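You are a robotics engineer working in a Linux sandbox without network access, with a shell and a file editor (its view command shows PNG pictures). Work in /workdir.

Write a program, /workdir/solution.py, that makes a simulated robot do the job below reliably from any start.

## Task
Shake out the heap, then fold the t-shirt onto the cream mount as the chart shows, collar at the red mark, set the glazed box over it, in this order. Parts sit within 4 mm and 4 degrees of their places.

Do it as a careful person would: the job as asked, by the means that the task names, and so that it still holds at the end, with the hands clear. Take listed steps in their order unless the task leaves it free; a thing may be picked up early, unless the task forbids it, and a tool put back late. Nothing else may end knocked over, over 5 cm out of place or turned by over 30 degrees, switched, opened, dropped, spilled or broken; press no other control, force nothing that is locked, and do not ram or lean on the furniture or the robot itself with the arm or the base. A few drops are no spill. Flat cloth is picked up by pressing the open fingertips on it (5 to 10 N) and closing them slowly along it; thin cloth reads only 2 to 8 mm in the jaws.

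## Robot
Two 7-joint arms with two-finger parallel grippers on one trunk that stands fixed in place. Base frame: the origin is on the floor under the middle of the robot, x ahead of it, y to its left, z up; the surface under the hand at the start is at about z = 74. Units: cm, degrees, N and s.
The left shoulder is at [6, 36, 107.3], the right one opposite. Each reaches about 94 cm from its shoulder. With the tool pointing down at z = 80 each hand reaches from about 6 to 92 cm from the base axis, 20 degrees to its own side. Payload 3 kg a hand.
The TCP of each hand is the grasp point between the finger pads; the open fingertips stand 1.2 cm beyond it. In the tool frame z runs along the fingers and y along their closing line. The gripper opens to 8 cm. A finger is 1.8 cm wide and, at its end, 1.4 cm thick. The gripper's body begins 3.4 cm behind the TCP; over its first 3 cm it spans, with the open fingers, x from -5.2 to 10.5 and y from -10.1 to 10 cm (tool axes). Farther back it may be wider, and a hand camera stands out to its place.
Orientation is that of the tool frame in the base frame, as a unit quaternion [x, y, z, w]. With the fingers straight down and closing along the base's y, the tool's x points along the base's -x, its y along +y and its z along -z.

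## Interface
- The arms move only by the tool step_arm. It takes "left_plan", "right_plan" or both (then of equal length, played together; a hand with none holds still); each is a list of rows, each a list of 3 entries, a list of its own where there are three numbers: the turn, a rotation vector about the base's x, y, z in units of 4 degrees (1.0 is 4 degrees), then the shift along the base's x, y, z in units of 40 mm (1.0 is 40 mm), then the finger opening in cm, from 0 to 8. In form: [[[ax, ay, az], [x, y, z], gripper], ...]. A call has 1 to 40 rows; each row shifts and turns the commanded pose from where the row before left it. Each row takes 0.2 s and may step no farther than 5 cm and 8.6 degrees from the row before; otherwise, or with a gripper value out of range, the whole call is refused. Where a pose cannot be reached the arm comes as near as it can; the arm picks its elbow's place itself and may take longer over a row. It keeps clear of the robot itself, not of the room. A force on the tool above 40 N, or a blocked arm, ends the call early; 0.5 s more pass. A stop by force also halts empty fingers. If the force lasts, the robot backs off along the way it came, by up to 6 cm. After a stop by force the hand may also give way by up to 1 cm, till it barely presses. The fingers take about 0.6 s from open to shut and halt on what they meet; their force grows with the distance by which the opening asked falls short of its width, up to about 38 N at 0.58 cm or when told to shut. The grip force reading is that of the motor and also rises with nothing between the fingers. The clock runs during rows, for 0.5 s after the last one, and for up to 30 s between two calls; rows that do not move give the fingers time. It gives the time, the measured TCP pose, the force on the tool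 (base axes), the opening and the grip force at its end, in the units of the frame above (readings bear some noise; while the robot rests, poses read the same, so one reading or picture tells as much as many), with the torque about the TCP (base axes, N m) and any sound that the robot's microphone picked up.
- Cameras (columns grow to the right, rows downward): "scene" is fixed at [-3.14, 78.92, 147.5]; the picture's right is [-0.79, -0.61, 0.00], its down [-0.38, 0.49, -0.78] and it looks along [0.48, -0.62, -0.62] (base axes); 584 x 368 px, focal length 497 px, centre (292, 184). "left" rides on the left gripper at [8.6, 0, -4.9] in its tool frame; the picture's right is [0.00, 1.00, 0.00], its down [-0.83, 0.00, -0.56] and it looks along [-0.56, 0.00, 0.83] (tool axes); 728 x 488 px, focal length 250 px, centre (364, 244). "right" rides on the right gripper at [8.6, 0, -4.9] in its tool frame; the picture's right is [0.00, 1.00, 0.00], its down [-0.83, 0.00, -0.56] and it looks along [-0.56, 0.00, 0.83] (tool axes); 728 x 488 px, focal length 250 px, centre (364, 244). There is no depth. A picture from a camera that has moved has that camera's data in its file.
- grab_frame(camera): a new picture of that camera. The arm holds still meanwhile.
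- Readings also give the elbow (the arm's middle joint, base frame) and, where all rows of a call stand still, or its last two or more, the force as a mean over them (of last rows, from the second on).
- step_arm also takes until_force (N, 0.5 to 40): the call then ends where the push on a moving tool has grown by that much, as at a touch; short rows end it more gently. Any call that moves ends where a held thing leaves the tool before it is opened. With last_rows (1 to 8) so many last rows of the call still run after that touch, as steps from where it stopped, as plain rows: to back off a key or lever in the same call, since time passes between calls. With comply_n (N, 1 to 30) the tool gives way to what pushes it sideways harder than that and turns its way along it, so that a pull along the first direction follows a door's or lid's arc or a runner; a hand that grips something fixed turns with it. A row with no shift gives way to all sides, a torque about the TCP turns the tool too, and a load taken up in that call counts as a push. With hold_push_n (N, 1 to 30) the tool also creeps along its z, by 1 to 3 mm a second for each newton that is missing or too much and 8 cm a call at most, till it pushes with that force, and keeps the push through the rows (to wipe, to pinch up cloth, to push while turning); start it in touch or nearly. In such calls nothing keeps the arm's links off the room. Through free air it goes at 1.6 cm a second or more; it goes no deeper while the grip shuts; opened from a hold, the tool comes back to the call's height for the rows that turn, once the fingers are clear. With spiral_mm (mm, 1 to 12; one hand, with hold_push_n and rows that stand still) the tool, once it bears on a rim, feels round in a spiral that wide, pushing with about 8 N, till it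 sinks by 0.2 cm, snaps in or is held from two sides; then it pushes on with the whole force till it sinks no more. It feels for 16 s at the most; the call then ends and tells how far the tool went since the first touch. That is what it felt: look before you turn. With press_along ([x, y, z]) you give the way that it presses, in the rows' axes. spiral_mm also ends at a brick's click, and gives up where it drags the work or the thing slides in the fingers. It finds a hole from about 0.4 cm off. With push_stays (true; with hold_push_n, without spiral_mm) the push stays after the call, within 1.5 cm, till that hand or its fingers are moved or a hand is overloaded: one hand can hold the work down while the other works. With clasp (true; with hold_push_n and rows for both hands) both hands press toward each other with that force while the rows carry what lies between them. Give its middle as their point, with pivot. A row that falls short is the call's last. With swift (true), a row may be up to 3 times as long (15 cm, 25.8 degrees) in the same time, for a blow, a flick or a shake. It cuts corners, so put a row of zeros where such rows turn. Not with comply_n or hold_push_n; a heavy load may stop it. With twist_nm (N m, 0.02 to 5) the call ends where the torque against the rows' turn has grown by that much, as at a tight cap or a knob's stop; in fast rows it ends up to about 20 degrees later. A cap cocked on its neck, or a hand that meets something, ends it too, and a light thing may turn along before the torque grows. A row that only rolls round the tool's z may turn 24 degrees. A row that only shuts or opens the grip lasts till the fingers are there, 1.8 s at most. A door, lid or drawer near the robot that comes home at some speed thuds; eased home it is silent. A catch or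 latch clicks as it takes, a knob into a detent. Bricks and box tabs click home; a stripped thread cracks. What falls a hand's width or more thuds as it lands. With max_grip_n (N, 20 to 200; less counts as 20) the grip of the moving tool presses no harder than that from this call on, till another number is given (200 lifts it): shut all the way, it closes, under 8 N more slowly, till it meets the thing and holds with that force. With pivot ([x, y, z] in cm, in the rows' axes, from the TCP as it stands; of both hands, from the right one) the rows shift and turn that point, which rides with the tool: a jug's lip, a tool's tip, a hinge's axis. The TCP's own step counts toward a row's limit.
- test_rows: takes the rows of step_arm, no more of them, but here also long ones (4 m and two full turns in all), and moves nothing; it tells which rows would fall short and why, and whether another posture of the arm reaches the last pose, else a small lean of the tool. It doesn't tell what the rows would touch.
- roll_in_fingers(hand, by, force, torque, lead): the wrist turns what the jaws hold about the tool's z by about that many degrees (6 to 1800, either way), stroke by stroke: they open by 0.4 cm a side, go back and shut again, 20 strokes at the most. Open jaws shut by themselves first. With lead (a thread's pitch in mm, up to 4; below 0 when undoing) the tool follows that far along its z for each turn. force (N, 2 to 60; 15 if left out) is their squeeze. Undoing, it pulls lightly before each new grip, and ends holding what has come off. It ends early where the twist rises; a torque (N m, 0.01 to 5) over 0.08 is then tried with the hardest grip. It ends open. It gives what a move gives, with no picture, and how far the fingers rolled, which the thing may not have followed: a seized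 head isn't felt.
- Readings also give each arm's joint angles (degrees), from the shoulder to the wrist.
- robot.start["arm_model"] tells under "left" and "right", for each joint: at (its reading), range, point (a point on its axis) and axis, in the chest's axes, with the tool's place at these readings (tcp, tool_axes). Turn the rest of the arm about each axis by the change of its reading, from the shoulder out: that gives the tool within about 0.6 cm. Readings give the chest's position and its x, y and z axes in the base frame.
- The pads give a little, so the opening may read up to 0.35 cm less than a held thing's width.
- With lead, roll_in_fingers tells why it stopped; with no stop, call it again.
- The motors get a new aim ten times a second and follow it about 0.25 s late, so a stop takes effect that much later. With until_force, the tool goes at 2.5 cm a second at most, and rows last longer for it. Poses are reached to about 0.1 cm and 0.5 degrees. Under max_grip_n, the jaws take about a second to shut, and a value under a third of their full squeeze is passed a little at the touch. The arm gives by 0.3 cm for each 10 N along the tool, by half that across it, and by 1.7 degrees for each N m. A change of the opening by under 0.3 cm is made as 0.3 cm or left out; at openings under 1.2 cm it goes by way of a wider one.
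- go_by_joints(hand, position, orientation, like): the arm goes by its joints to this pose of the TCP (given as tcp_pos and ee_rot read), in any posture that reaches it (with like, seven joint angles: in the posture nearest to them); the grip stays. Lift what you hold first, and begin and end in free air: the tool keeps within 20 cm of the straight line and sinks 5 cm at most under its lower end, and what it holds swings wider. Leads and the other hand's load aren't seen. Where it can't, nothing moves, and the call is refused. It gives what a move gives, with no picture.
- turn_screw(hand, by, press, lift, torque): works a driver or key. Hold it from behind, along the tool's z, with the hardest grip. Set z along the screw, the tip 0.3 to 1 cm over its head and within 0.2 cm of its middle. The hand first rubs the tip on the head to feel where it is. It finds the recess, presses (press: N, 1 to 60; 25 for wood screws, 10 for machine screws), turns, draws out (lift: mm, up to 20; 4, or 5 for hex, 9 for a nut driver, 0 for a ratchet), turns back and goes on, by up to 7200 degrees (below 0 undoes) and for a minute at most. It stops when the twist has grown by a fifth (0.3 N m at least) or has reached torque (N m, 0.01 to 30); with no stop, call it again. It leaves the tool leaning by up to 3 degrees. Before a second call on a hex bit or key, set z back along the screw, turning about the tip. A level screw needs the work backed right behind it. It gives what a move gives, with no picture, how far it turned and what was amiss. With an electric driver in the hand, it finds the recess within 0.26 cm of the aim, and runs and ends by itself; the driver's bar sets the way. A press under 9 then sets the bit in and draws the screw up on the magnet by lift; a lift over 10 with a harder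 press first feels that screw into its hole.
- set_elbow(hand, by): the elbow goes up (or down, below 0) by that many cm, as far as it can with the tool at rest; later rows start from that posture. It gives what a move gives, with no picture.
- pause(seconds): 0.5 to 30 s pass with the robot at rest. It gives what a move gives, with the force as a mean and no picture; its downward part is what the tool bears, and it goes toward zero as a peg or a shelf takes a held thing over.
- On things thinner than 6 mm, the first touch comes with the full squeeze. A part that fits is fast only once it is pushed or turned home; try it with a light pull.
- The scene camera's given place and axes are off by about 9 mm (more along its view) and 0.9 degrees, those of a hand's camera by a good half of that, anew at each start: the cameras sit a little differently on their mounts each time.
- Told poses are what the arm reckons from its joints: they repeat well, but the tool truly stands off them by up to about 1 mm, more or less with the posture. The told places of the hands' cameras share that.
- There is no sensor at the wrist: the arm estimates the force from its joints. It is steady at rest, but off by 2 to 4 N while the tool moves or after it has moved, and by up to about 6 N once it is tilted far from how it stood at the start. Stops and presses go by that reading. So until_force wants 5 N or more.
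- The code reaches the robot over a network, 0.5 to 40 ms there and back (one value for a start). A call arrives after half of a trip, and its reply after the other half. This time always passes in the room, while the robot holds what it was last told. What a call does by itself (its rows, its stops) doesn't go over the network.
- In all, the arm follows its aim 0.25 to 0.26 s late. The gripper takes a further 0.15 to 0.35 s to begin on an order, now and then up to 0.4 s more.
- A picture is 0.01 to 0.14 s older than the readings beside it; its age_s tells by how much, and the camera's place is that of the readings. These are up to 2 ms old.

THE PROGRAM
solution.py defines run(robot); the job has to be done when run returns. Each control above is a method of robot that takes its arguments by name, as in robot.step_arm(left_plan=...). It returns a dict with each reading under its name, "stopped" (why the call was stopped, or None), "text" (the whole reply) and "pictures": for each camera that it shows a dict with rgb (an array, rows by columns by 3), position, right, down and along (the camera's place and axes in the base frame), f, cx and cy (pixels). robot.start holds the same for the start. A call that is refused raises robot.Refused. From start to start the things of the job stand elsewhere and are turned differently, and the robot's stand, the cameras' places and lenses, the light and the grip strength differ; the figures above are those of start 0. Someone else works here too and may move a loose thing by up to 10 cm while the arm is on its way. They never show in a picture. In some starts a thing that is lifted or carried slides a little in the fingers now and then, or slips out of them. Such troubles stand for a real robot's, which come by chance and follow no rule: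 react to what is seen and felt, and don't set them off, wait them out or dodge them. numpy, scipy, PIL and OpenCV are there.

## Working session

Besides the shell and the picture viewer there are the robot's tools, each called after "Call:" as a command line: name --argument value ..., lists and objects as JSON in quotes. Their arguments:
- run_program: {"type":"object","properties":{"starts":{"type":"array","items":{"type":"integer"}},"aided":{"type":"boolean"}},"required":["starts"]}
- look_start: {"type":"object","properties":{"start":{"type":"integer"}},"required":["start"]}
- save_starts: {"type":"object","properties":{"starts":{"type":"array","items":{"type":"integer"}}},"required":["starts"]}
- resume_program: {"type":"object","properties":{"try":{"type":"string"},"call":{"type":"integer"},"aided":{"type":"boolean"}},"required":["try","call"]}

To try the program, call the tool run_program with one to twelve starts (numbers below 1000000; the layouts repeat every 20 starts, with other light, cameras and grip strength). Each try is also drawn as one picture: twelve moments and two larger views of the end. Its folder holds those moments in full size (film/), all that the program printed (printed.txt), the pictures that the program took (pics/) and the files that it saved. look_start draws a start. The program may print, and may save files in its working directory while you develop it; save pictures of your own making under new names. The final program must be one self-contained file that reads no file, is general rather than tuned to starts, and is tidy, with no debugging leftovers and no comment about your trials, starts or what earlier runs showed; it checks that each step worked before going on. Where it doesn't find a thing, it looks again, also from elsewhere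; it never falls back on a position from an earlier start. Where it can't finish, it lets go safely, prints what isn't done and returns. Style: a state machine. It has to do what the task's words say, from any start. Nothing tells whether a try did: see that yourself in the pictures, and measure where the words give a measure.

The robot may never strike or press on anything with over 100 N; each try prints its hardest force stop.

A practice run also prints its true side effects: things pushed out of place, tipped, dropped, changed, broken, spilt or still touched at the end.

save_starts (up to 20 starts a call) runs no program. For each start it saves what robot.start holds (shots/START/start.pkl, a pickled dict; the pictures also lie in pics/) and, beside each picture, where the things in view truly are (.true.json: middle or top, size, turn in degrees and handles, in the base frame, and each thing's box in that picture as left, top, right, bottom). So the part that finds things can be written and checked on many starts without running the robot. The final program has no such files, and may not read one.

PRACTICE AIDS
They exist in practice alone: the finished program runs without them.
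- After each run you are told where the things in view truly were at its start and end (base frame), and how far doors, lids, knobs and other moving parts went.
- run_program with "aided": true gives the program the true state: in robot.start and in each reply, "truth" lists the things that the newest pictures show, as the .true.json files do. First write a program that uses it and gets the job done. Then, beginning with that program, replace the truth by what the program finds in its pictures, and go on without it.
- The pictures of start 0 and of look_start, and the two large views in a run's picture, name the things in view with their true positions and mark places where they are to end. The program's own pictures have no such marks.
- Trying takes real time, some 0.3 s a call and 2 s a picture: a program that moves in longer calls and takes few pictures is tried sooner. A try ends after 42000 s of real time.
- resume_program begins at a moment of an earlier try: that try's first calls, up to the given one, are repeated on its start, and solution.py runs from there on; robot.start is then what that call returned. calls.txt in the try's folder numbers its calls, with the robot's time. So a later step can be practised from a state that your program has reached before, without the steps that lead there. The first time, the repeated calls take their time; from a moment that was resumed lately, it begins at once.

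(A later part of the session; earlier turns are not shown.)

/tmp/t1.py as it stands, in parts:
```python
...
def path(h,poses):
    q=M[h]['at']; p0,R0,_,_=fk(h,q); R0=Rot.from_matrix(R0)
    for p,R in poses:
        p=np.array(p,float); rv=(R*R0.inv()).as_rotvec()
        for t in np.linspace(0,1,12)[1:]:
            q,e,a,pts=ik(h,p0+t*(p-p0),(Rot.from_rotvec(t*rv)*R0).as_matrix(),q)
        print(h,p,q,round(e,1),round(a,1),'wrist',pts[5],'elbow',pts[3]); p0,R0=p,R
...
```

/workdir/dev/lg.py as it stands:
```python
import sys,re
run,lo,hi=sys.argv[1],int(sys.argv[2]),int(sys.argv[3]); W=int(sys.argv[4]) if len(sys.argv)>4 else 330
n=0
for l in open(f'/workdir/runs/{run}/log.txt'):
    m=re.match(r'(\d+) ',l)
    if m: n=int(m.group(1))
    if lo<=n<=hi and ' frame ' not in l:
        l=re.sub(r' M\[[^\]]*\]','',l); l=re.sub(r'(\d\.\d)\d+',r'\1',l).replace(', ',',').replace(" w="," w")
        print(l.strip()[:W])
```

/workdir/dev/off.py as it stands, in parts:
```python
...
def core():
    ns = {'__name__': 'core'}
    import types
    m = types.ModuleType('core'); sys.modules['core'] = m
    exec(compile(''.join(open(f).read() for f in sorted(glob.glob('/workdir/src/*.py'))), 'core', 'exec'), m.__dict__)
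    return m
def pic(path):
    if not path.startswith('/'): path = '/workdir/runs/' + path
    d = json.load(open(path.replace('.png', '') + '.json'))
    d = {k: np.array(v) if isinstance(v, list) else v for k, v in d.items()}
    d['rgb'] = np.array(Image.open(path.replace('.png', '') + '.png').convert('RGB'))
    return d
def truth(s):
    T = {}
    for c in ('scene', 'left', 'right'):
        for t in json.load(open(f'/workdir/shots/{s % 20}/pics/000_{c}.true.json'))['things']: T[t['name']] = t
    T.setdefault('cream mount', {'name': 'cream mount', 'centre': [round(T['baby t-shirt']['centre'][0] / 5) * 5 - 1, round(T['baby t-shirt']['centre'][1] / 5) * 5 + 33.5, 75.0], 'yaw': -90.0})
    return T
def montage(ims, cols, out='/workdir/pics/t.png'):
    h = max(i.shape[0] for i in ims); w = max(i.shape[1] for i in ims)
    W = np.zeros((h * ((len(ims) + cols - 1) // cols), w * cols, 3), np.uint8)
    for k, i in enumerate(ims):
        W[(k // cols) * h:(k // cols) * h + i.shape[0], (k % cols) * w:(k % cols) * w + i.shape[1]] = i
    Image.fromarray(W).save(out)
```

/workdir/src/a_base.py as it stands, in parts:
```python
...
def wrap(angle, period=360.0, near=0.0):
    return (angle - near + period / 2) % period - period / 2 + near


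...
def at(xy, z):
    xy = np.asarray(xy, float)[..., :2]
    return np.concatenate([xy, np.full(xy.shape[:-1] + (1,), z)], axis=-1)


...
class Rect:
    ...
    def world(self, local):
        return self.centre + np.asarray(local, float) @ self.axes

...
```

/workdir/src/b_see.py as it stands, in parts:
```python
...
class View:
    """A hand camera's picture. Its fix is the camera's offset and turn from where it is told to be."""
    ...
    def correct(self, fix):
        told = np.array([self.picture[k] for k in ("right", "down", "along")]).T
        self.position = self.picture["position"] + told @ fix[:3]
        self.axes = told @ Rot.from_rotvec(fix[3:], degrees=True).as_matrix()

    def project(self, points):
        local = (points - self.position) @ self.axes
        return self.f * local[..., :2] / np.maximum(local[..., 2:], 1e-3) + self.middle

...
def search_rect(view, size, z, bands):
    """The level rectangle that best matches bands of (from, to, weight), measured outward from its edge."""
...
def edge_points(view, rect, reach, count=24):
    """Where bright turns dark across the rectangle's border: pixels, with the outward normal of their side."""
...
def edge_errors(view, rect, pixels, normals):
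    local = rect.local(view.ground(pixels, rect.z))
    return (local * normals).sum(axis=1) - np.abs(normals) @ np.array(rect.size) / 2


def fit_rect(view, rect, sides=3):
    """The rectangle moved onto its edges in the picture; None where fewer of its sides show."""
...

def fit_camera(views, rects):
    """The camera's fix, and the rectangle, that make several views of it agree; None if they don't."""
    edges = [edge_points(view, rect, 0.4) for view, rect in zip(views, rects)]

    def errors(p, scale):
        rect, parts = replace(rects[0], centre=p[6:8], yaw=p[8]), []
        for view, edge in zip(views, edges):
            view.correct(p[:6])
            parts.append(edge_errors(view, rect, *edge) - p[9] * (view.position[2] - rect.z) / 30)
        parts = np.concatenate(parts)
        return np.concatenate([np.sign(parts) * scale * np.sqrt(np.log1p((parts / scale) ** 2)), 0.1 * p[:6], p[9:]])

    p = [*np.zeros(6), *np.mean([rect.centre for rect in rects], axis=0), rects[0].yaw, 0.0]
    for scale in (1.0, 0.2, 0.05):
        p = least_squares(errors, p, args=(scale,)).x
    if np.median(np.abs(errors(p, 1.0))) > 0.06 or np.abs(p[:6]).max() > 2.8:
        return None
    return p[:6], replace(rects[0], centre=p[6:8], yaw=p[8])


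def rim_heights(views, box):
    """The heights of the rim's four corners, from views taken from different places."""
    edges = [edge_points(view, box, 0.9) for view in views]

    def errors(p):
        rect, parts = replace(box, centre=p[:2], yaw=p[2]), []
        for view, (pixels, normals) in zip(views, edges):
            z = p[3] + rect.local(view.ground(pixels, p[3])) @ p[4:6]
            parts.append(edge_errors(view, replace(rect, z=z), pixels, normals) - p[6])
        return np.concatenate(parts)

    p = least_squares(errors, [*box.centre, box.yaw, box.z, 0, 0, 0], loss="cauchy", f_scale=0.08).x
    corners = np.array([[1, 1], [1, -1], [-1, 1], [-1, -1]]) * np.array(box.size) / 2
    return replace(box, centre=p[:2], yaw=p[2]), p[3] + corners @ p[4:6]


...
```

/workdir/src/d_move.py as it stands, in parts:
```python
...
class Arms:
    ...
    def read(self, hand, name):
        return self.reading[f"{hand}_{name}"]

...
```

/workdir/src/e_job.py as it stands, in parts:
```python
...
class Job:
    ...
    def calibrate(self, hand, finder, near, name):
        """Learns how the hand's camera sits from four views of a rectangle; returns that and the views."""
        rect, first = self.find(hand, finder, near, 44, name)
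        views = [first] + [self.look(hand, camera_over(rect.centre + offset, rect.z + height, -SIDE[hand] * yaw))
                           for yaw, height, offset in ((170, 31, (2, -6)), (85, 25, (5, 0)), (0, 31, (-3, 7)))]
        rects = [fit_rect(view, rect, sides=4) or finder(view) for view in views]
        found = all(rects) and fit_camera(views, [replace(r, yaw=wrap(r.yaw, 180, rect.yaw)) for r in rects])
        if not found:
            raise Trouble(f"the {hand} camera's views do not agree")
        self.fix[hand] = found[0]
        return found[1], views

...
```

```bash
cd /workdir; python3 dev/lg.py 012_start60 58 89 230 | cut -c1-230; grep -h " test " runs/012_start6[78]/log.txt | grep -v "every row" | cut -c1-220
```

```text
58 t=101.9 w536 n=13 ['swift'] l [52.2,14.5,76.5] F[0.5,1.8,-1.1] g0.0/18 J[21,29,3,130,1,26,23] | r [52.2,-14.6,76.4] F[0.9,-1.1,-0.9] g0.0/16 J[42,31,-16,129,23,28,8] ["left joints allow a turn about the tool's z of: [270.0,-140
59 t=104.6 w543 n=7 ['swift'] l [52.2,26.5,87.5] F[3.5,-0.1,-0.9] g2.5/0 J[12,9,-1,139,2,37,10] | r [52.2,-26.5,87.5] F[0.9,0.5,-1.5] g2.5/0 J[39,10,-27,139,9,37,5] ["left joints allow a turn about the tool's z of: [220.0,-110.0]"
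STATE spread
60 t=106.4 w547 n=6 ['swift'] l [44.9,44.0,104.0] F[1.2,1.3,-1.5] g7.9/0 J[2,-25,-14,148,-7,56,-6] | r [44.1,0.0,104.2] F[1.3,-0.2,-0.5] g7.9/0 J[51,8,-13,111,15,79,32] ["left joints allow a turn about the tool's z of: [240.0,-180
61 test every row is in reach
62 t=109.1 w552 n=11 ['swift'] l [51.2,16.3,76.0] F[1.4,1.4,0.8] g4.4/0 J[21,28,2,136,1,16,22] | r [32.6,-8.4,75.9] F[0.1,0.2,-0.6] g4.5/0 J[56,20,-6,156,17,4,-56] ["left joints allow a turn about the tool's z of: [280.0,-140.0]",
63 t=111.5 w557 n=9 ['hold_push_n'] l [51.3,14.0,75.2] F[1.2,5.7,3.3] g0.0/15 J[24,30,2,134,1,15,24] | r [34.8,-8.3,75.2] F[-1.5,0.3,5.8] g0.0/17 J[53,22,-5,153,16,4,-58] ["left joints allow a turn about the tool's z of: [280.0,-1
64 t=114.8 w563 n=14 ['swift'] l [38.9,14.5,110.7] F[1.4,0.9,-2.4] g0.0/15 J[24,-23,5,136,8,76,27] | r [39.0,-14.6,110.8] F[0.2,0.7,-0.5] g0.0/17 J[52,-25,-19,136,-2,76,36] ["left joints allow a turn about the tool's z of: [300.0,
65 t=118.6 w571 n=13 ['swift'] l [52.2,14.4,76.4] F[0.4,0.3,-2.6] g0.0/15 J[23,29,1,130,4,26,21] | r [52.2,-14.3,76.5] F[1.4,-1.4,-2.6] g0.0/18 J[46,31,-18,129,26,28,6] ["left joints allow a turn about the tool's z of: [270.0,-140
66 t=121.7 w580 n=7 ['swift'] l [52.3,26.4,87.4] F[1.4,0.6,-2.0] g2.5/0 J[15,9,-4,139,3,37,9] | r [52.3,-26.4,87.4] F[0.9,-0.3,0.7] g2.5/0 J[43,11,-31,139,10,37,4] ["left joints allow a turn about the tool's z of: [220.0,-110.0]",
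STATE lay_by_hem
67 t=123.5 w585 n=6 ['swift'] l [44.9,44.0,104.0] F[0.6,0.6,-0.4] g7.9/0 J[5,-25,-16,148,-8,56,-5] | r [44.1,0.0,104.2] F[1.8,-0.3,-1.1] g7.9/0 J[55,8,-17,111,16,79,32] ["left joints allow a turn about the tool's z of: [240.0,-180
68 test left hand would fall short: row 10 (row 10: the arm would meet the other arm; short by 1.2 cm and 0.0 degrees; another posture of the arm reaches the last pose)
69 test every row is in reach
70 t=127.5 w601 n=12 ['swift'] l [26.8,7.9,81.7] F[0.5,1.4,-1.5] g5.1/0 J[-32,-39,103,158,75,38,-69] | r [32.9,-12.1,80.7] F[0.5,0.1,-0.6] g5.1/0 J[73,8,-27,162,17,10,-77] ['left hand out of reach,approached as far as the arm can:
71 t=130.1 w609 n=2 [] l [26.8,7.9,76.0] F[0.0,1.0,-0.8] g5.1/0 J[-92,-21,160,156,61,7,-64] | r [32.8,-11.9,75.9] F[0.2,0.1,-0.6] g5.1/0 J[49,19,-2,160,19,0,-79] ["left joints allow a turn about the tool's z of: [150.0,-30.0]","ri
72 t=132.4 w615 n=9 ['hold_push_n'] l [29.4,8.5,75.2] F[-0.1,-0.7,4.3] g0.0/17 J[-96,-24,160,154,63,8,-70] | r [35.4,-11.3,75.2] F[-1.6,-2.0,5.9] g0.0/18 J[47,22,-3,155,18,2,-80] ["left joints allow a turn about the tool's z of: [
73 t=137.0 w624 n=14 ['swift'] l [53.3,10.8,114.8] F[1.7,0.9,-2.4] g0.0/18 J[-18,-7,44,113,5,72,-66] | r [53.2,-10.6,114.8] F[1.4,0.4,-0.4] g0.0/18 J[48,-5,-19,113,-2,72,-60] ["left joints allow a turn about the tool's z of: [140.
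74 t=139.8 w630 n=11 [] l [34.4,10.6,84.5] F[-0.7,0.7,-0.5] g0.0/18 J[-16,2,56,159,-6,20,-44] | r [34.5,-10.7,84.4] F[2.7,0.2,-1.3] g0.0/17 J[51,1,-10,160,0,19,-48] ["left joints allow a turn about the tool's z of: [200.0,-160.0]"
75 t=141.5 w633 n=5 [] l [33.2,27.1,86.7] F[0.0,0.5,-1.1] g0.0/17 J[-21,-25,53,174,44,29,-101] | r [29.9,9.0,75.8] F[0.8,-0.5,-2.0] g0.0/17 J[65,30,-2,133,4,18,-31] ["left joints allow a turn about the tool's z of: [110.0,-160.0]"
76 t=146.8 w644 n=22 ['swift'] l [30.1,-16.3,76.1] F[0.8,1.6,-1.7] g0.0/18 J[-69,-62,129,96,38,70,-44] | r [45.0,-44.0,104.0] F[1.1,-0.7,-0.9] g2.5/0 J[12,-26,-23,148,-11,56,-2] ["left joints allow a turn about the tool's z of: [1
77 t=148.7 w648 n=5 ['swift'] l [30.0,-16.4,87.1] F[-0.1,0.1,-2.6] g2.5/0 J[-64,-52,121,99,32,77,-44] ["left joints allow a turn about the tool's z of: [180.0,-90.0]",'head pan,tilt: [13.7,54.0]']
78 t=151.6 w654 n=11 ['swift'] l [44.9,44.0,104.0] F[0.6,1.2,-0.4] g7.9/0 J[-64,-37,50,146,31,63,-36] | r [44.1,0.0,104.2] F[0.5,-0.2,0.1] g7.9/0 J[36,8,2,111,13,79,34] ["left joints allow a turn about the tool's z of: [190.0,-180
STATE lay_by_hem
79 test right hand would fall short: row 6,7 (row 6: the arm would meet the robot's body; short by 1.8 cm and 5.0 degrees; another posture of the arm reaches the last pose)
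80 test right hand would fall short: row 8 (row 8: the arm would meet the other arm; short by 3.3 cm and 0.0 degrees; another posture of the arm reaches the last pose)
81 t=153.9 w662 n=5 ['swift'] l [44.9,44.0,103.9] F[-0.2,1.5,-0.6] g3.4/0 J[-64,-37,50,146,30,63,-36] | r [44.1,-20.0,104.1] F[1.4,-0.1,-0.2] g3.4/0 J[26,-9,-6,131,6,79,18] ["left joints allow a turn about the tool's z of: [190.0,
STATE fold_sides
82 t=155.7 w666 n=4 ['swift'] l [44.9,43.9,103.9] F[1.7,0.7,0.8] g7.9/0 J[-64,-37,50,147,31,63,-36] | r [44.2,0.0,104.2] F[1.6,0.7,-1.1] g7.9/0 J[34,8,4,111,13,79,34] ["left joints allow a turn about the tool's z of: [190.0,-180.0
83 test every row is in reach
84 t=157.8 w672 n=7 ['swift'] l [44.5,17.8,84.0] F[1.9,0.2,-2.2] g3.6/0 J[-79,-26,111,148,53,33,-13] | r [24.4,11.7,83.9] F[0.1,0.7,-0.9] g3.5/0 J[54,18,14,134,-10,30,76] ["left joints allow a turn about the tool's z of: [170.0,-1
85 t=158.9 w674 n=3 [] l [44.6,17.9,76.0] F[-0.9,3.7,-0.7] g3.6/0 J[-96,-37,132,142,72,29,-26] | r [24.4,11.7,76.0] F[-0.1,-0.3,0.0] g3.5/0 J[57,30,10,131,-15,21,80] ["left joints allow a turn about the tool's z of: [200.0,-80.0]"
86 t=161.2 w679 n=9 ['hold_push_n'] l [44.6,16.1,75.2] F[-2.3,4.7,5.1] g0.0/16 J[-95,-39,134,140,73,29,-24] | r [24.4,9.9,75.2] F[-0.6,3.3,3.7] g0.0/16 J[57,30,9,134,-16,18,80] ["left joints allow a turn about the tool's z of: [20
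87 t=164.3 w687 n=10 [] l [44.6,-1.1,75.9] F[1.5,1.7,-0.4] g0.0/16 J[-100,-38,148,125,47,28,11] | r [24.3,4.8,75.8] F[0.7,0.6,-1.6] g0.0/15 J[55,25,8,143,-17,14,78] ["left joints allow a turn about the tool's z of: [60.0,0.0]","ri
88 t=167.3 w697 n=9 ['swift'] l [44.8,-3.6,86.9] F[1.2,2.0,0.2] g2.5/0 J[-83,-30,129,125,38,40,20] | r [24.4,2.4,86.3] F[0.4,0.4,-1.5] g2.5/0 J[47,4,17,151,-4,27,68] ['right hand out of reach,approached as far as the arm can: row 
89 t=168.2 w700 n=5 [] l [44.7,-1.3,86.8] F[1.6,0.7,-1.3] g2.5/0 J[-80,-30,125,128,41,40,16] | r [24.4,2.2,86.3] F[0.3,0.9,-1.3] g2.5/0 J[47,4,17,151,-4,27,67] ['right hand out of reach,approached as far as the arm can: row 1 (row
68 test left hand would fall short: row 12 (row 12: the arm would meet the other arm; short by 1.2 cm and 0.0 degrees; another posture of the arm reaches the last pose)
69 test left hand would fall short: row 12 (row 12: the arm would meet the other arm; short by 1.2 cm and 0.0 degrees; another posture of the arm reaches the last pose)
71 test left hand would fall short: row 14, 17, 18, 19, 20, 21, 22 (row 14: the arm would meet the robot's body; short by 0.8 cm and 0.0 degrees; another posture of the arm reaches the last pose)
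82 test left hand would fall short: row 12, 13, 14, 15, 16, 17, 18, 19, 20, 21, 22, 23, 24, 25 (row 12: the arm would meet the other arm; short by 1.5 cm and 0.0 degrees; another posture of the arm reaches the last pose)
83 test left hand would fall short: row 6, 7, 8, 9, 10, 11 (row 6: joint 4 at its end (1 is at the shoulder); short by 0.7 cm and 7.0 degrees; another posture of the arm reaches the last pose)
84 test right hand would fall short: row 1, 2, 3, 4, 5, 6, 7, 8, 9 (row 1: the arm would meet the robot's body; short by 4.5 cm and 0.0 degrees; no clear posture reaches the last pose from here; it does with the tool tur
85 test left hand would fall short: row 5, 6, 7, 8, 9, 10, 11 (row 5: joint 4 at its end (1 is at the shoulder); short by 0.9 cm and 11.0 degrees; another posture of the arm reaches the last pose)
86 test right hand would fall short: row 1, 2, 3, 4, 5, 6, 7, 8, 9 (row 1: the arm would meet the robot's body; short by 4.5 cm and 0.0 degrees; no clear posture reaches the last pose from here; it does with the tool tur
87 test left hand would fall short: row 4, 5, 6, 7, 8, 9, 10, 11, 12 (row 4: joint 4 at its end (1 is at the shoulder); short by 0.3 cm and 3.0 degrees; another posture of the arm reaches the last pose)
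68 test left hand would fall short: row 11 (row 11: the arm would meet the other arm; short by 1.2 cm and 0.0 degrees; another posture of the arm reaches the last pose)
69 test left hand would fall short: row 11 (row 11: the arm would meet the other arm; short by 2.3 cm and 0.0 degrees; another posture of the arm reaches the last pose)
71 test left hand would fall short: row 11 (row 11: the arm would meet the other arm; short by 3.1 cm and 0.0 degrees; another posture of the arm reaches the last pose)
72 test left hand would fall short: row 11 (row 11: the arm would meet the other arm; short by 3.2 cm and 0.0 degrees; another posture of the arm reaches the last pose)
```

```bash
cd /workdir; python3 dev/lg.py 012_start68 73 82 700; python3 dev/lg.py 012_start73 70 80 420; ls runs/012_start68 runs/012_start68/film
```

```text
73 t=133.3 w629 n=3 [] l [55.0,47.4,103.9] F[-0.2,0.8,-1.1] g3.4/0 J[84,29,-103,128,32,63,-36] | r [54.0,-16.5,104.2] F[-0.1,0.8,0.1] g3.5/0 J[36,10,-18,109,9,84,15] ["left joints allow a turn about the tool's z of: [190.0,-180.0]","right joints allow a turn about the tool's z of: [100.0,-220.0]"]
STATE fold_sides
74 t=134.8 w632 n=4 ['swift'] l [55.0,47.4,104.0] F[-0.1,0.8,0.0] g7.9/0 J[84,29,-103,128,31,63,-37] | r [54.1,3.5,104.1] F[-0.6,0.9,1.0] g7.9/0 J[45,26,-12,85,17,88,30] ["left joints allow a turn about the tool's z of: [190.0,-180.0]","right joints allow a turn about the tool's z of: [90.0,-250.0]"]
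75 test every row is in reach
76 t=136.9 w638 n=7 ['swift'] l [55.7,21.3,83.9] F[0.5,1.3,-0.7] g3.5/0 J[80,39,-61,130,56,43,-21] | r [34.6,15.3,84.0] F[0.2,-0.2,0.7] g3.6/0 J[66,27,-5,118,3,37,59] ["left joints allow a turn about the tool's z of: [210.0,-30.0]","right joints allow a turn about the tool's z of: [60.0,-310.0]"]
77 t=138.2 w641 n=3 [] l [55.8,21.2,76.0] F[0.2,0.5,-1.1] g3.5/0 J[69,46,-48,126,65,37,-27] | r [34.7,15.3,76.0] F[-0.2,0.2,1.1] g3.6/0 J[65,37,-4,116,4,28,58] ["left joints allow a turn about the tool's z of: [270.0,0.0]","right joints allow a turn about the tool's z of: [0.0,-310.0]"]
78 t=140.5 w647 n=9 ['hold_push_n'] l [55.8,19.4,75.1] F[-0.9,-0.3,3.1] g0.0/29 J[69,47,-46,124,65,37,-25] | r [34.7,13.4,75.2] F[0.6,1.0,1.6] g0.0/30 J[64,37,-4,119,4,25,57] ["left joints allow a turn about the tool's z of: [270.0,-20.0]","right joints allow a turn about the tool's z of: [10.0,-310.0]"]
79 t=143.0 w653 n=10 [] l [55.8,2.3,76.0] F[-0.8,-0.4,0.0] g0.0/30 J[69,47,-35,111,47,36,3] | r [34.7,8.5,76.1] F[-0.3,0.8,1.4] g0.0/29 J[62,31,-4,128,4,21,54] ["left joints allow a turn about the tool's z of: [240.0,0.0]","right joints allow a turn about the tool's z of: [0.0,-300.0]"]
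80 t=146.3 w661 n=9 ['swift'] l [55.8,2.5,86.8] F[-0.4,0.7,-1.0] g2.6/0 J[75,33,-43,115,35,43,11] | r [34.7,4.6,87.0] F[-0.2,1.4,1.4] g2.6/0 J[61,12,-6,138,1,32,54] ['left hand out of reach,approached as far as the arm can: row 8 (row 8: the arm would meet the other arm; short by 3.3 cm and 0.0 degrees)','right hand out of reach,approached as far as the arm can: row 8 (row 8: the arm would meet the other arm; short by 4.7 cm and 0.0 degrees)',"left joints allow a turn about the tool's z of: [0.0,-110.0]","right joints allow a turn about the tool's z of: [70.0,-190.0]"]
81 t=146.9 w663 n=4 [] l [55.8,2.5,86.8] F[-0.4,0.8,-0.8] g2.6/0 J[75,33,-43,115,35,43,11] | r [34.7,4.6,87.0] F[-0.2,1.4,1.4] g2.6/0 J[61,12,-6,138,1,32,54] ['left hand out of reach,approached as far as the arm can: row 1 (row 1: the arm would meet the other arm; short by 1.3 cm and 0.0 degrees)','right hand out of reach,approached as far as the arm can: row 1 (row 1: the arm would meet the other arm; short by 1.9 cm and 0.0 degrees)',"left joints allow a turn about the tool's z of: [0.0,-110.0]","right joints allow a turn about the tool's z of: [70.0,-100.0]",'stops so far: 1','stopped in row 1 (left hand): the arm was blocked (arm near the other arm); the commanded pose is now the measure
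82 t=149.0 w667 n=6 ['swift'] l [55.8,2.5,88.0] F[0.3,-0.3,-0.1] g3.5/0 J[76,32,-44,116,34,44,11] | r [34.6,4.6,87.5] F[0.3,-0.6,0.2] g3.5/0 J[61,11,-6,137,1,32,54] ['right hand out of reach,approached as far as the arm can: row 2 (row 2: the arm would meet the other arm; short by 0.5 cm and 0.0 degrees)',"left joints allow a turn about the tool's z of: [0.0,-110.0]","right joints allow a turn about the tool's z of: [70.0,-230.0]",'stops so far: 1']
STATE fold_sides
70 test every row is in reach
71 t=151.9 w713 n=13 ['swift'] l [38.2,10.1,75.9] F[-0.8,-0.2,-0.2] g3.7/0 J[59,23,-13,150,35,8,-102] | r [38.3,-12.1,76.0] F[0.4,-1.0,1.3] g3.7/0 J[50,21,-8,153,26,5,-98] ["left joints allow a turn about the tool's z of: [180.0,-30.0]","right joints allow a turn about the tool's z of: [30.0,-180.0]"]
72 t=153.6 w718 n=9 ['hold_push_n'] l [38.8,9.8,75.3] F[1.4,-0.6,1.5] g2.0/4 J[58,25,-12,148,34,8,-102] | r [39.0,-11.8,75.6] F[0.0,-0.9,1.3] g0.7/0 J[50,23,-8,151,26,6,-98] ["left joints allow a turn about the tool's z of: [180.0,-10.0]","right joints allow a turn about the tool's z of: [10.0,-180.0]",'stops so far: 1,the hardest at 57 N','stopped in row 7 (left hand): the force on the tool passed its limit at 57 N 
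73 t=156.3 w723 n=8 ['swift'] l [38.7,20.0,88.0] F[0.9,-0.9,1.1] g3.5/0 J[62,-11,-40,163,-16,25,-78] | r [38.9,-20.0,87.9] F[0.3,-0.5,1.5] g3.4/0 J[54,-9,-31,163,-12,24,-81] ["left joints allow a turn about the tool's z of: [160.0,-200.0]","right joints allow a turn about the tool's z of: [210.0,-160.0]",'stops so far: 1,the hardest at 57 N']
STATE fold_sides
74 t=158.7 w728 n=9 ['swift'] l [55.5,44.0,103.9] F[0.7,-0.9,0.4] g7.9/0 J[34,-8,-42,130,-6,56,-4] | r [54.6,0.0,104.2] F[0.9,-0.1,0.0] g7.9/0 J[53,25,-24,89,20,88,24] ["left joints allow a turn about the tool's z of: [240.0,-120.0]","right joints allow a turn about the tool's z of: [100.0,-240.0]",'stops so far: 1,the hardest at 57 N']
75 test every row is in reach
76 t=160.7 w734 n=7 ['swift'] l [56.4,17.8,83.9] F[1.0,-0.8,0.0] g3.5/0 J[47,23,-26,130,22,31,4] | r [35.3,11.6,83.9] F[0.7,0.5,1.0] g3.5/0 J[75,25,-16,124,10,34,51] ["left joints allow a turn about the tool's z of: [30.0,-130.0]","right joints allow a turn about the tool's z of: [100.0,-290.0]",'stops so far: 1,the hardest at 57 N']
77 t=161.9 w736 n=3 [] l [56.4,17.8,76.0] F[0.7,-0.5,1.1] g3.5/0 J[41,34,-18,127,30,23,-2] | r [35.2,11.6,76.0] F[-0.9,-0.6,1.3] g3.5/0 J[71,35,-12,122,14,26,49] ["left joints allow a turn about the tool's z of: [110.0,-140.0]","right joints allow a turn about the tool's z of: [100.0,-310.0]",'stops so far: 1,the hardest at 57 N']
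78 t=164.2 w741 n=9 ['hold_push_n'] l [56.3,16.0,75.2] F[0.7,1.2,3.7] g0.0/34 J[42,35,-17,125,30,23,0] | r [35.3,10.0,75.2] F[-1.0,-0.1,5.8] g0.0/35 J[70,35,-11,124,15,23,47] ["left joints allow a turn about the tool's z of: [90.0,-130.0]","right joints allow a turn about the tool's z of: [100.0,-310.0]",'stops so far: 1,the hardest at 57 N']
79 t=166.7 w747 n=10 [] l [56.3,-0.9,75.9] F[0.0,-0.8,1.1] g0.0/35 J[54,43,-18,108,25,32,20] | r [35.3,4.8,75.8] F[0.3,0.6,0.6] g0.0/35 J[68,30,-11,133,15,19,44] ["left joints allow a turn about the tool's z of: [110.0,-80.0]","right joints allow a turn about the tool's z of: [110.0,-170.0]",'stops so far: 1,the hardest at 57 N']
80 t=169.6 w753 n=9 ['swift'] l [56.0,-3.8,82.2] F[-1.9,-3.2,2.1] g2.5/0 J[68,41,-31,106,33,41,17] | r [35.0,2.3,81.9] F[-1.5,1.5,1.6] g2.5/0 J[70,18,-15,140,10,24,46] ['left hand out of reach,approached as far as the arm can: row 8 (row 8: the arm would meet the other arm; short by 5.0 cm and 0.0 degrees)','right hand out of reach,approached as far as the arm can: row 8 (row 8: the arm would meet the other arm; shor
runs/012_start68:
calls.txt
film
film.png
log.txt
pics
printed.txt
solution.py

runs/012_start68/film:
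00_0s.png
01_12s.png
02_24s.png
03_38s.png
04_50s.png
05_69s.png
06_89s.png
07_102s.png
08_115s.png
09_130s.png
10_146s.png
11_156s.png
```

View /workdir/runs/012_start68/film/10_146s.png

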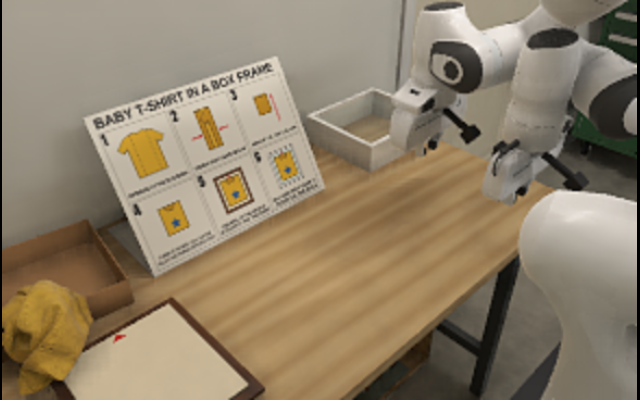

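```bash
cd /workdir; cat runs/012_start76/log.txt | cut -c1-260; ls runs/012_start76/pics; cat dev/see.py dev/pick.py dev/off.py
```

```text
1 t=2.1 w=3 n=4 ['swift'] l [50.96, 55.04, 110.35] F[-1.6, -0.9, -2.2] M[0.25, -0.05, -0.04] g8.01/0 J[-6, 1, -14, 110, -7, 90, -19] | r [51.06, -7.9, 110.26] F[-0.2, -0.1, 0.5] M[-0.03, 0.01, -0.05] g8.01/0 J[28, 8, 0, 102, 10, 90, 26] ["left joints allow a t
2 t=3.7 w=5 n=2 [] l [51.27, 54.9, 110.1] F[-1.4, -0.3, 0.2] M[-0.04, -0.02, 0.15] g8.01/0 J[-6, 2, -14, 109, -7, 90, -19] ["left joints allow a turn about the tool's z of: [190.0, -130.0]"]
3 frame left [{'centre': [44.9, 36.0, 77.2], 'corners': [[36.6, 31.4, 75.0], [49.4, 25.9, 74.4], [53.5, 40.2, 75.2], [37.6, 42.3, 74.6]], 'top_z': 84.7, 'own_corners': [[49.8, 39.2, 74.2], [45.7, 38.4, 74.2], [36.9, 41.4, 74.5], [48.1, 27.3, 74.1]], 'lies_open
4 t=6.9 w=12 n=12 ['swift'] l [40.2, 61.49, 98.76] F[-1.2, -1.5, 0.7] M[-0.01, -0.11, 0.28] g8.01/0 J[12, -33, -59, 159, -38, 25, -184] ["left joints allow a turn about the tool's z of: [40.0, -360.0]"]
5 frame left [{'centre': [44.9, 36.0, 77.2], 'corners': [[36.6, 31.4, 75.0], [49.4, 25.9, 74.4], [53.5, 40.2, 75.2], [37.6, 42.3, 74.6]], 'top_z': 84.7, 'own_corners': [[49.8, 39.2, 74.2], [45.7, 38.4, 74.2], [36.9, 41.4, 74.5], [48.1, 27.3, 74.1]], 'lies_open
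6 t=8.8 w=16 n=7 ['swift'] l [49.73, 62.18, 92.82] F[-1.3, -1.4, -0.6] M[-0.02, -0.03, 0.18] g8.01/0 J[2, 5, -30, 139, -34, 33, -84] ["left joints allow a turn about the tool's z of: [120.0, -200.0]"]
7 frame left [{'centre': [44.9, 36.0, 77.2], 'corners': [[36.6, 31.4, 75.0], [49.4, 25.9, 74.4], [53.5, 40.2, 75.2], [37.6, 42.3, 74.6]], 'top_z': 84.7, 'own_corners': [[49.8, 39.2, 74.2], [45.7, 38.4, 74.2], [36.9, 41.4, 74.5], [48.1, 27.3, 74.1]], 'lies_open
8 t=10.8 w=22 n=7 ['swift'] l [47.43, 75.4, 98.69] F[0.1, -1.0, 0.1] M[0.08, 0.02, 0.03] g8.01/0 J[-5, 23, -38, 104, -1, 74, -42] ["left joints allow a turn about the tool's z of: [170.0, -200.0]"]
9 frame left [{'centre': [44.9, 36.0, 77.2], 'corners': [[36.6, 31.4, 75.0], [49.4, 25.9, 74.4], [53.5, 40.2, 75.2], [37.6, 42.3, 74.6]], 'top_z': 84.7, 'own_corners': [[49.8, 39.2, 74.2], [45.7, 38.4, 74.2], [36.9, 41.4, 74.5], [48.1, 27.3, 74.1]], 'lies_open
10 t=12.5 w=27 n=2 [] r [51.21, -8.1, 110.18] F[0.8, -1.3, 2.0] M[0.17, 0.11, -0.16] g8.01/0 J[28, 8, 0, 101, 10, 90, 26] ["right joints allow a turn about the tool's z of: [90.0, -230.0]"]
11 frame right [{'centre': [44.9, 36.0, 77.2], 'corners': [[36.6, 31.4, 75.0], [49.4, 25.9, 74.4], [53.5, 40.2, 75.2], [37.6, 42.3, 74.6]], 'top_z': 84.7, 'own_corners': [[49.8, 39.2, 74.2], [45.7, 38.4, 74.2], [36.9, 41.4, 74.5], [48.1, 27.3, 74.1]], 'lies_op
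12 t=15.7 w=36 n=12 ['swift'] r [42.6, 6.63, 104.3] F[0.6, 1.6, 3.2] M[-0.18, 0.36, 0.04] g8.01/0 J[36, 0, 17, 126, -27, 47, -99] ["right joints allow a turn about the tool's z of: [210.0, -110.0]"]
13 frame right [{'centre': [44.9, 36.0, 77.2], 'corners': [[36.6, 31.4, 75.0], [49.4, 25.9, 74.4], [53.5, 40.2, 75.2], [37.6, 42.3, 74.6]], 'top_z': 84.7, 'own_corners': [[49.8, 39.2, 74.2], [45.7, 38.4, 74.2], [36.9, 41.4, 74.5], [48.1, 27.3, 74.1]], 'lies_op
14 t=17.8 w=43 n=7 ['swift'] r [51.03, 16.13, 98.18] F[1.3, 0.8, 2.4] M[0.11, 0.14, -0.08] g8.01/0 J[48, 44, 8, 64, -16, 91, -28] ["right joints allow a turn about the tool's z of: [160.0, -190.0]"]
15 frame right [{'centre': [44.9, 36.0, 77.2], 'corners': [[36.6, 31.4, 75.0], [49.4, 25.9, 74.4], [53.5, 40.2, 75.2], [37.6, 42.3, 74.6]], 'top_z': 84.7, 'own_corners': [[49.8, 39.2, 74.2], [45.7, 38.4, 74.2], [36.9, 41.4, 74.5], [48.1, 27.3, 74.1]], 'lies_op
16 t=19.7 w=49 n=7 ['swift'] r [49.34, 17.93, 104.27] F[0.1, -0.5, 0.5] M[0.04, -0.08, -0.07] g8.01/0 J[44, 40, 4, 63, 14, 92, 46] ["right joints allow a turn about the tool's z of: [80.0, -270.0]"]
17 frame right [{'centre': [44.9, 36.0, 77.2], 'corners': [[36.6, 31.4, 75.0], [49.4, 25.9, 74.4], [53.5, 40.2, 75.2], [37.6, 42.3, 74.6]], 'top_z': 84.7, 'own_corners': [[49.8, 39.2, 74.2], [45.7, 38.4, 74.2], [36.9, 41.4, 74.5], [48.1, 27.3, 74.1]], 'lies_op
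000_left.json
000_left.png
000_right.json
000_right.png
000_scene.json
000_scene.png
003_left.json
003_left.png
006_left.json
006_left.png
008_left.json
008_left.png
010_left.json
010_left.png
013_right.json
013_right.png
015_right.json
015_right.png
018_right.json
018_right.png
020_right.json
020_right.png
"""see.py run/pic ... : top-down views with the shape, hem and fit drawn"""
import sys; sys.path.insert(0,'/workdir/dev')
from off import *
C=core()
def draw(path, far=None, z=74.4, folds={}):
    v=C.View(pic(path),np.zeros(6)); g=C.FINE
    s=int(path.split('start')[1].split('/')[0]); T=truth(s); m=T['cream mount']['centre']
    t=time.time(); S=C.Shape(v,z,far or m[0]+16); t1=time.time()
    col,ins=v.sample(C.at(g.points,z)); im=(col*ins[...,None]).clip(0,255).astype(np.uint8)
    K=2; im=cv2.resize(im,None,fx=K,fy=K)
    P=lambda p: tuple(np.round(((np.asarray(p)-g.origin)/g.cell+0.5)*K-0.5).astype(int)[::-1].tolist())
    for p in S.outline: cv2.circle(im,P(p),0,(255,0,255))
    h=S.hem(); t2=time.time()
    if h:
        for p,d in h[0]: cv2.arrowedLine(im,P(p),P(p+3*C.heading(d)),(255,0,0),2)
    fr,short,mis=C.fit_shirt(S,folds)
    if max(mis)<3:
        pts=[(short,12.3),(29,12.3),(33,4.2),(32,0),(33,-4.2),(29,-12.3),(short,-12.3)]
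        cv2.polylines(im,[np.array([P(fr.world(p)) for p in pts])],True,(0,0,255),1)
    print(path,'area %.0f star %.1f whole %d hem %s fit yaw %.1f short %.1f mis %s t %.2f %.2f %.2f'%(S.area,S.star,S.whole,h and round(C.norm(h[0][0][0]-h[0][1][0]),1),fr.yaw,short,np.round(mis,1),t1-t,t2-t1,time.time()-t2))
    r0,c0=P((m[0]-27,S.centre[1]-24))[::-1]; c0=max(c0,0)
    out=np.ascontiguousarray(im[r0:r0+460,c0:c0+480][::-1,::-1]); out=cv2.resize(out,None,fx=.8,fy=.8,interpolation=cv2.INTER_AREA)
    cv2.putText(out,path.replace('/pics',''),(3,12),0,0.4,(255,255,255)); return out
if __name__=='__main__':
    ims=[]
    for a in sys.argv[2:]:
        r,ps=a.split(':')
        for p in ps.split(','): ims.append(draw(sorted(glob.glob(f'/workdir/runs/{r}/pics/{p}*.png'))[0].replace('/workdir/runs/','').replace('.png','')))
    montage(ims,int(sys.argv[1]))
#!/usr/bin/env python3
"""pick.py cols scale run:pic ... -> pics/t.png"""
import sys, glob, os
from PIL import Image, ImageDraw
cols, sc = int(sys.argv[1]), float(sys.argv[2])
fs = []
for a in sys.argv[3:]:
    r, ps = a.split(':')
    for p in ps.split(','):
        fs += sorted(glob.glob(f'/workdir/runs/{r}/pics/{p}*.png') + glob.glob(f'/workdir/runs/{r}/{p}*.jpg'))[:1]
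w, h = int(728 * sc), int(488 * sc)
W = Image.new('RGB', (w * cols, h * ((len(fs) + cols - 1) // cols)))
for i, f in enumerate(fs):
    im = Image.open(f).convert('RGB')
    if f.endswith(('left.png', 'right.png')): im = im.rotate(180)
    k = min(w / im.width, h / im.height)
    im = im.resize((int(im.width * k), int(im.height * k)), Image.LANCZOS)
    ImageDraw.Draw(im).text((3, 3), f.split('/')[3] + ' ' + os.path.basename(f), fill=(255, 0, 255))
    W.paste(im, ((i % cols) * w, (i // cols) * h))
W.save('/workdir/pics/t.png')
"""offline helpers"""
import sys, json, glob, os, time
import numpy as np, cv2
from PIL import Image
def core():
    ns = {'__name__': 'core'}
    import types
    m = types.ModuleType('core'); sys.modules['core'] = m
    exec(compile(''.join(open(f).read() for f in sorted(glob.glob('/workdir/src/*.py'))), 'core', 'exec'), m.__dict__)
    return m
def pic(path):
    if not path.startswith('/'): path = '/workdir/runs/' + path
    d = json.load(open(path.replace('.png', '') + '.json'))
    d = {k: np.array(v) if isinstance(v, list) else v for k, v in d.items()}
    d['rgb'] = np.array(Image.open(path.replace('.png', '') + '.png').convert('RGB'))
    return d
def truth(s):
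    T = {}
    for c in ('scene', 'left', 'right'):
        for t in json.load(open(f'/workdir/shots/{s % 20}/pics/000_{c}.true.json'))['things']: T[t['name']] = t
    T.setdefault('cream mount', {'name': 'cream mount', 'centre': [round(T['baby t-shirt']['centre'][0] / 5) * 5 - 1, round(T['baby t-shirt']['centre'][1] / 5) * 5 + 33.5, 75.0], 'yaw': -90.0})
    return T
def montage(ims, cols, out='/workdir/pics/t.png'):
    h = max(i.shape[0] for i in ims); w = max(i.shape[1] for i in ims)
    W = np.zeros((h * ((len(ims) + cols - 1) // cols), w * cols, 3), np.uint8)
    for k, i in enumerate(ims):
        W[(k // cols) * h:(k // cols) * h + i.shape[0], (k % cols) * w:(k % cols) * w + i.shape[1]] = i
    Image.fromarray(W).save(out)
```

```bash
cd /workdir; cat > /tmp/a.py <<'E'
import sys; sys.path.insert(0,'/workdir/dev')
from off import *
C=core()
ims=[]
print(truth(76)['glazed box'])
for n in ('013','015','018','020'):
    v=C.View(pic(f'012_start76/pics/{n}_right.png'),np.zeros(6))
    s=C.search_rect(v,C.BOX_SIZE,81,[(-2.6,-1.6,-0.5),(-1.2,0,1),(0.4,1.5,-0.5)]); r=C.fit_rect(v,s)
    print(n,s,r)
    im=v.picture['rgb'].copy()
    for rr,c in((s,(255,0,0)),(r,(0,255,0))):
        if rr:
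            p=v.project(C.at(rr.world(np.array([[1,1],[1,-1],[-1,-1],[-1,1]])*np.array(rr.size)/2),rr.z))
            cv2.polylines(im,[p.astype(np.int32)],True,c,1)
    ims.append(cv2.resize(im[::-1,::-1],None,fx=.7,fy=.7,interpolation=cv2.INTER_AREA))
montage(ims,2)
E
python3 /tmp/a.py
```

```text
{'name': 'glazed box', 'centre': [47.3, 9.8, 77.5], 'size': [21.8, 24.8, 7.0], 'yaw': 95.0, 'tilt': 0, 'foot_top_z': [74.0, 81.0], 'box': [338, 0, 622, 190]}
013 Rect(centre=array([46.5, 11.5]), yaw=6, size=(24.8, 21.8), z=81) Rect(centre=array([46.67764612, 11.54634468]), yaw=np.float64(4.91275530463679), size=(24.8, 21.8), z=81)
015 Rect(centre=array([48. ,  9.5]), yaw=6, size=(24.8, 21.8), z=81) Rect(centre=array([47.98464294,  9.37650289]), yaw=np.float64(4.968038859672421), size=(24.8, 21.8), z=81)
018 Rect(centre=array([45.5,  8.5]), yaw=6, size=(24.8, 21.8), z=81) None
020 Rect(centre=array([46.5, 10. ]), yaw=6, size=(24.8, 21.8), z=81) Rect(centre=array([46.56558897, 10.19285156]), yaw=np.float64(5.137990323763325), size=(24.8, 21.8), z=81)
```

View /workdir/pics/t.png

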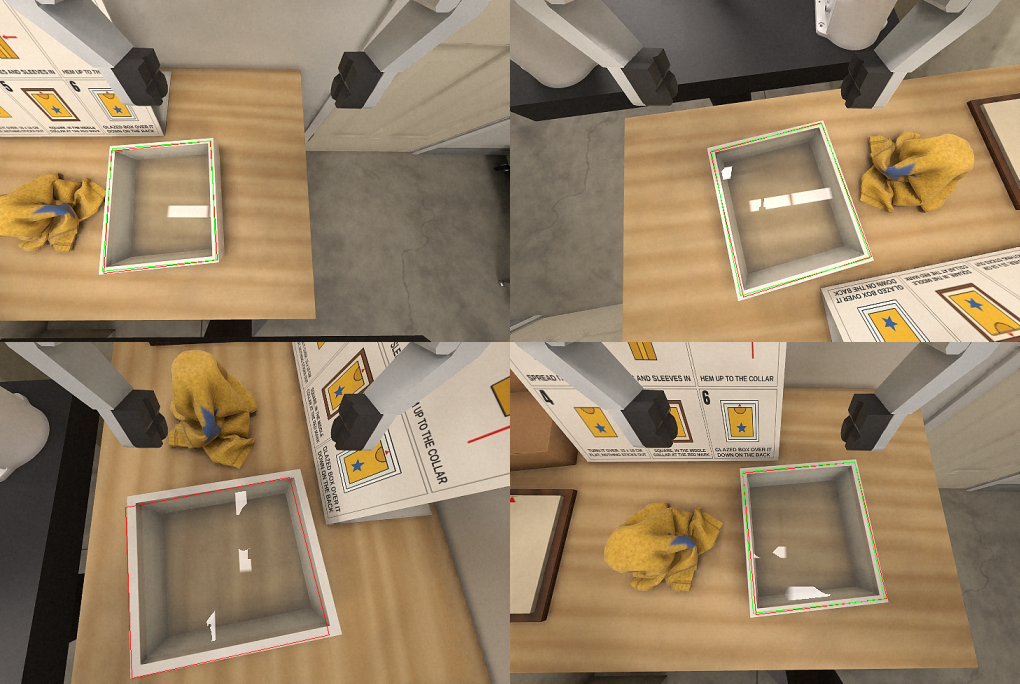

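```bash
cd /workdir; python3 - <<'E'
import re
p='src/b_see.py'; s=open(p).read()
old=s[s.index('def fit_camera('):s.index('def rim_heights(')]
new='''def fit_camera(views, rect, finder):
    """The camera's fix, and the rectangle, that make several views of it agree; None if they don't."""
    p = np.array([*np.zeros(6), *rect.centre, rect.yaw, 0.0])

    def errors(p, scale):
        fitted, parts = replace(rect, centre=p[6:8], yaw=p[8]), []
        for view in views:
            view.correct(p[:6])
        for view, edge in edges:
            parts.append(edge_errors(view, fitted, *edge) - p[9] * (view.position[2] - rect.z) / 30)
        parts = np.concatenate(parts)
        return np.concatenate([np.sign(parts) * scale * np.sqrt(np.log1p((parts / scale) ** 2)), 0.1 * p[:6], p[9:]])

    for scales in ((1.0, 0.2), (0.2, 0.05)):
        found = [(view, fit_rect(view, rect, sides=4) or finder(view)) for view in views]
        edges = [(view, edge_points(view, replace(r, yaw=wrap(r.yaw, 180, rect.yaw)), 0.4)) for view, r in found if r]
        if len(edges) < 3:
            return None
        for scale in scales:
            p = least_squares(errors, p, args=(scale,)).x
        misfit, rect = np.median(np.abs(errors(p, 1.0))), replace(rect, centre=p[6:8], yaw=p[8])
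    return (p[:6], rect) if misfit < 0.06 and np.abs(p[:6]).max() < 2.8 else None


'''
s=s.replace(old,new); open(p,'w').write(s)
p='src/e_job.py'; s=open(p).read()
s=s.replace('''        rects = [fit_rect(view, rect, sides=4) or finder(view) for view in views]
        found = all(rects) and fit_camera(views, [replace(r, yaw=wrap(r.yaw, 180, rect.yaw)) for r in rects])
''','''        found = fit_camera(views, rect, finder)
''')
open(p,'w').write(s)
E
cat > /tmp/a.py <<'E'
import sys; sys.path.insert(0,'/workdir/dev')
from off import *
from multiprocessing import Pool
C=core()
def one(r):
    s=int(r.split('start')[1]); T=truth(s); out=r[-12:]
    for h,f,name in(('left',C.find_mount,'cream mount'),('right',C.find_box,'glazed box')):
        ps=[p for p in sorted(glob.glob(r+f'/pics/*_{h}.png')) if '000_' not in p][:4]
        vs=[C.View(pic(p),np.zeros(6)) for p in ps]
        r0=f(vs[0]); t=time.time()
        g=r0 and C.fit_camera(vs,r0,f)
        out+=' | %s %s %.1fs'%(h, g and (np.round(g[1].centre-T[name]['centre'][:2],2).tolist(), np.round(g[0],1).tolist()) if name in T else '?',time.time()-t)
    return out
with Pool(4) as P:
    for o in P.map(one,sorted(glob.glob('/workdir/runs/01[012]_start*'))): print(o)
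E
nproc; python3 /tmp/a.py
```

```text
2
s/010_start0 | left ([-0.05, 0.03], [-0.0, 0.1, -0.4, 0.3, -0.9, -0.2]) 0.3s | right ([-0.09, 0.05], [0.2, 0.2, -0.2, -0.6, 0.2, -0.3]) 0.2s
s/010_start1 | left ([-0.02, -0.01], [-0.0, -0.2, -0.6, 0.5, -0.5, -0.3]) 0.2s | right ([-0.04, -0.04], [-0.2, 0.1, -0.1, 0.1, 0.2, 0.3]) 0.2s
/010_start46 | left ([-0.0, -0.04], [0.0, 0.0, -0.5, -0.3, -0.3, -0.3]) 0.2s | right ([0.02, -0.16], [0.6, 0.9, 0.2, -0.5, 0.1, 0.2]) 1.2s
/010_start48 | left ([-0.06, -0.01], [0.0, 0.2, 0.2, -0.1, -0.5, 0.4]) 0.2s | right ([-0.16, 0.22], [-0.1, 0.3, -0.0, -0.4, 0.2, -0.6]) 0.3s
/010_start52 | left ([0.07, 0.08], [0.2, -0.5, -0.8, 0.1, -0.3, 0.5]) 0.1s | right ([0.08, 0.05], [0.4, 0.5, 1.1, 0.2, 0.2, 0.2]) 0.3s
/010_start53 | left ([-0.03, 0.02], [-0.1, 0.3, -0.0, 0.3, 0.4, 0.4]) 0.2s | right ([0.03, -0.01], [0.2, 0.4, -0.6, 0.0, 0.1, -0.2]) 0.2s
/010_start54 | left ([-0.02, 0.0], [-0.0, 0.3, 1.2, 0.3, -0.1, 0.4]) 0.3s | right ([-0.09, -0.0], [-0.3, 0.4, 1.4, 0.1, -0.7, -0.1]) 1.2s
/010_start55 | left ([-0.01, -0.02], [0.6, -0.5, 0.5, -0.3, -0.4, 0.3]) 0.2s | right ([-0.09, -0.01], [-0.3, -0.6, -0.3, 0.7, 0.0, -0.5]) 0.7s
/010_start56 | left ([-0.01, -0.03], [-0.0, -0.1, -1.1, 0.2, -0.1, -0.1]) 0.2s | right ([-0.08, 0.12], [-0.2, -0.4, 1.3, -0.2, -0.5, 0.6]) 0.7s
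/010_start57 | left ([-0.08, 0.01], [0.1, 0.2, 0.2, 0.5, -0.1, -0.8]) 0.2s | right ([-0.04, -0.04], [-0.3, 0.3, -0.3, 0.1, 0.2, -0.2]) 0.3s
/010_start58 | left ([0.01, -0.08], [0.3, 0.2, -0.5, 0.0, 0.3, -0.1]) 0.2s | right ([-0.13, 0.06], [0.1, 0.6, 0.5, -0.0, 0.2, -0.1]) 0.2s
/010_start59 | left ([0.03, 0.04], [0.4, 0.1, -0.3, 0.2, 0.2, 0.7]) 0.1s | right ([0.11, 0.05], [-0.3, -0.3, 0.4, 0.2, 0.3, -0.2]) 0.2s
s/011_start0 | left ([-0.06, 0.0], [-0.1, 0.1, -0.3, 0.3, -0.8, -0.2]) 0.2s | right ([-0.07, 0.05], [0.1, 0.3, -0.1, -0.5, 0.2, 0.1]) 0.2s
s/011_start1 | left ([-0.03, -0.01], [0.0, -0.1, -0.6, 0.5, -0.6, -0.4]) 0.2s | right ([-0.05, -0.04], [-0.2, 0.2, -0.1, 0.2, 0.3, 0.3]) 0.2s
/011_start46 | left ([0.0, -0.04], [-0.0, 0.0, -0.5, -0.2, -0.3, -0.4]) 0.2s | right ([0.02, -0.13], [0.6, 1.0, 0.3, -0.3, 0.0, 0.4]) 1.2s
/011_start48 | left ([-0.05, -0.04], [0.0, 0.3, 0.3, 0.0, -0.5, 0.5]) 0.2s | right ([-0.16, 0.2], [-0.1, 0.2, 0.0, -0.5, 0.1, -0.5]) 0.2s
/011_start53 | left ([-0.07, 0.07], [-0.1, 0.1, -0.1, 0.1, 0.4, -0.2]) 0.2s | right ([0.04, -0.02], [0.2, 0.4, -0.6, 0.0, 0.1, -0.2]) 0.2s
/011_start55 | left ([0.06, -0.0], [0.7, -0.4, 0.6, -0.0, -0.8, 1.2]) 0.2s | right ([-0.08, -0.0], [-0.3, -0.7, -0.3, 0.6, 0.0, -0.5]) 0.7s
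/011_start56 | left ([-0.03, -0.03], [-0.0, -0.2, -1.1, 0.2, -0.2, -0.2]) 0.2s | right ([-0.04, 0.14], [-0.2, -0.3, 1.3, -0.1, -0.4, 0.7]) 0.8s
/011_start57 | left ([-0.06, 0.02], [0.1, 0.2, 0.2, 0.5, -0.1, -0.7]) 0.2s | right ([-0.05, -0.07], [-0.3, 0.2, -0.4, -0.0, 0.2, -0.3]) 0.2s
/011_start58 | left ([0.03, -0.07], [0.3, 0.2, -0.5, 0.1, 0.2, 0.1]) 0.2s | right ([-0.11, 0.05], [0.0, 0.5, 0.5, -0.1, 0.3, -0.2]) 0.3s
/012_start60 | left ([0.02, -0.02], [0.1, -0.1, -0.7, 0.4, 0.3, -0.2]) 0.2s | right ([-0.07, 0.02], [0.2, -0.3, -0.3, -0.1, -0.3, 0.2]) 0.2s
/012_start62 | left ([-0.1, -0.0], [-0.1, -0.3, -0.3, 0.1, 0.2, -0.1]) 0.2s | right ([-0.08, -0.05], [-0.1, 0.3, -0.3, -0.1, -0.3, 0.1]) 0.2s
/012_start67 | left ([-0.02, 0.02], [-0.1, -0.0, -0.2, 0.2, 0.1, 0.2]) 0.1s | right ([-0.04, 0.02], [0.4, 0.0, 0.3, 0.4, -0.2, 0.2]) 0.2s
/012_start68 | left ([-0.01, -0.04], [-0.2, -0.1, -1.3, -0.4, -0.1, -0.7]) 0.2s | right ([-0.0, 0.15], [0.1, 0.3, 0.5, -0.2, 0.1, -0.4]) 0.2s
/012_start73 | left ([0.0, 0.11], [-0.1, 0.3, 0.6, 0.3, 0.1, -0.3]) 0.1s | right ([0.09, -0.08], [0.3, 0.6, -0.1, 0.3, -0.3, 0.1]) 0.1s
/012_start76 | left ([0.06, 0.07], [-0.1, -0.1, -0.7, -0.1, 0.1, -0.1]) 0.2s | right ([-0.01, 0.14], [-0.2, 0.3, 1.6, -0.3, -0.6, -0.6]) 0.9s
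```

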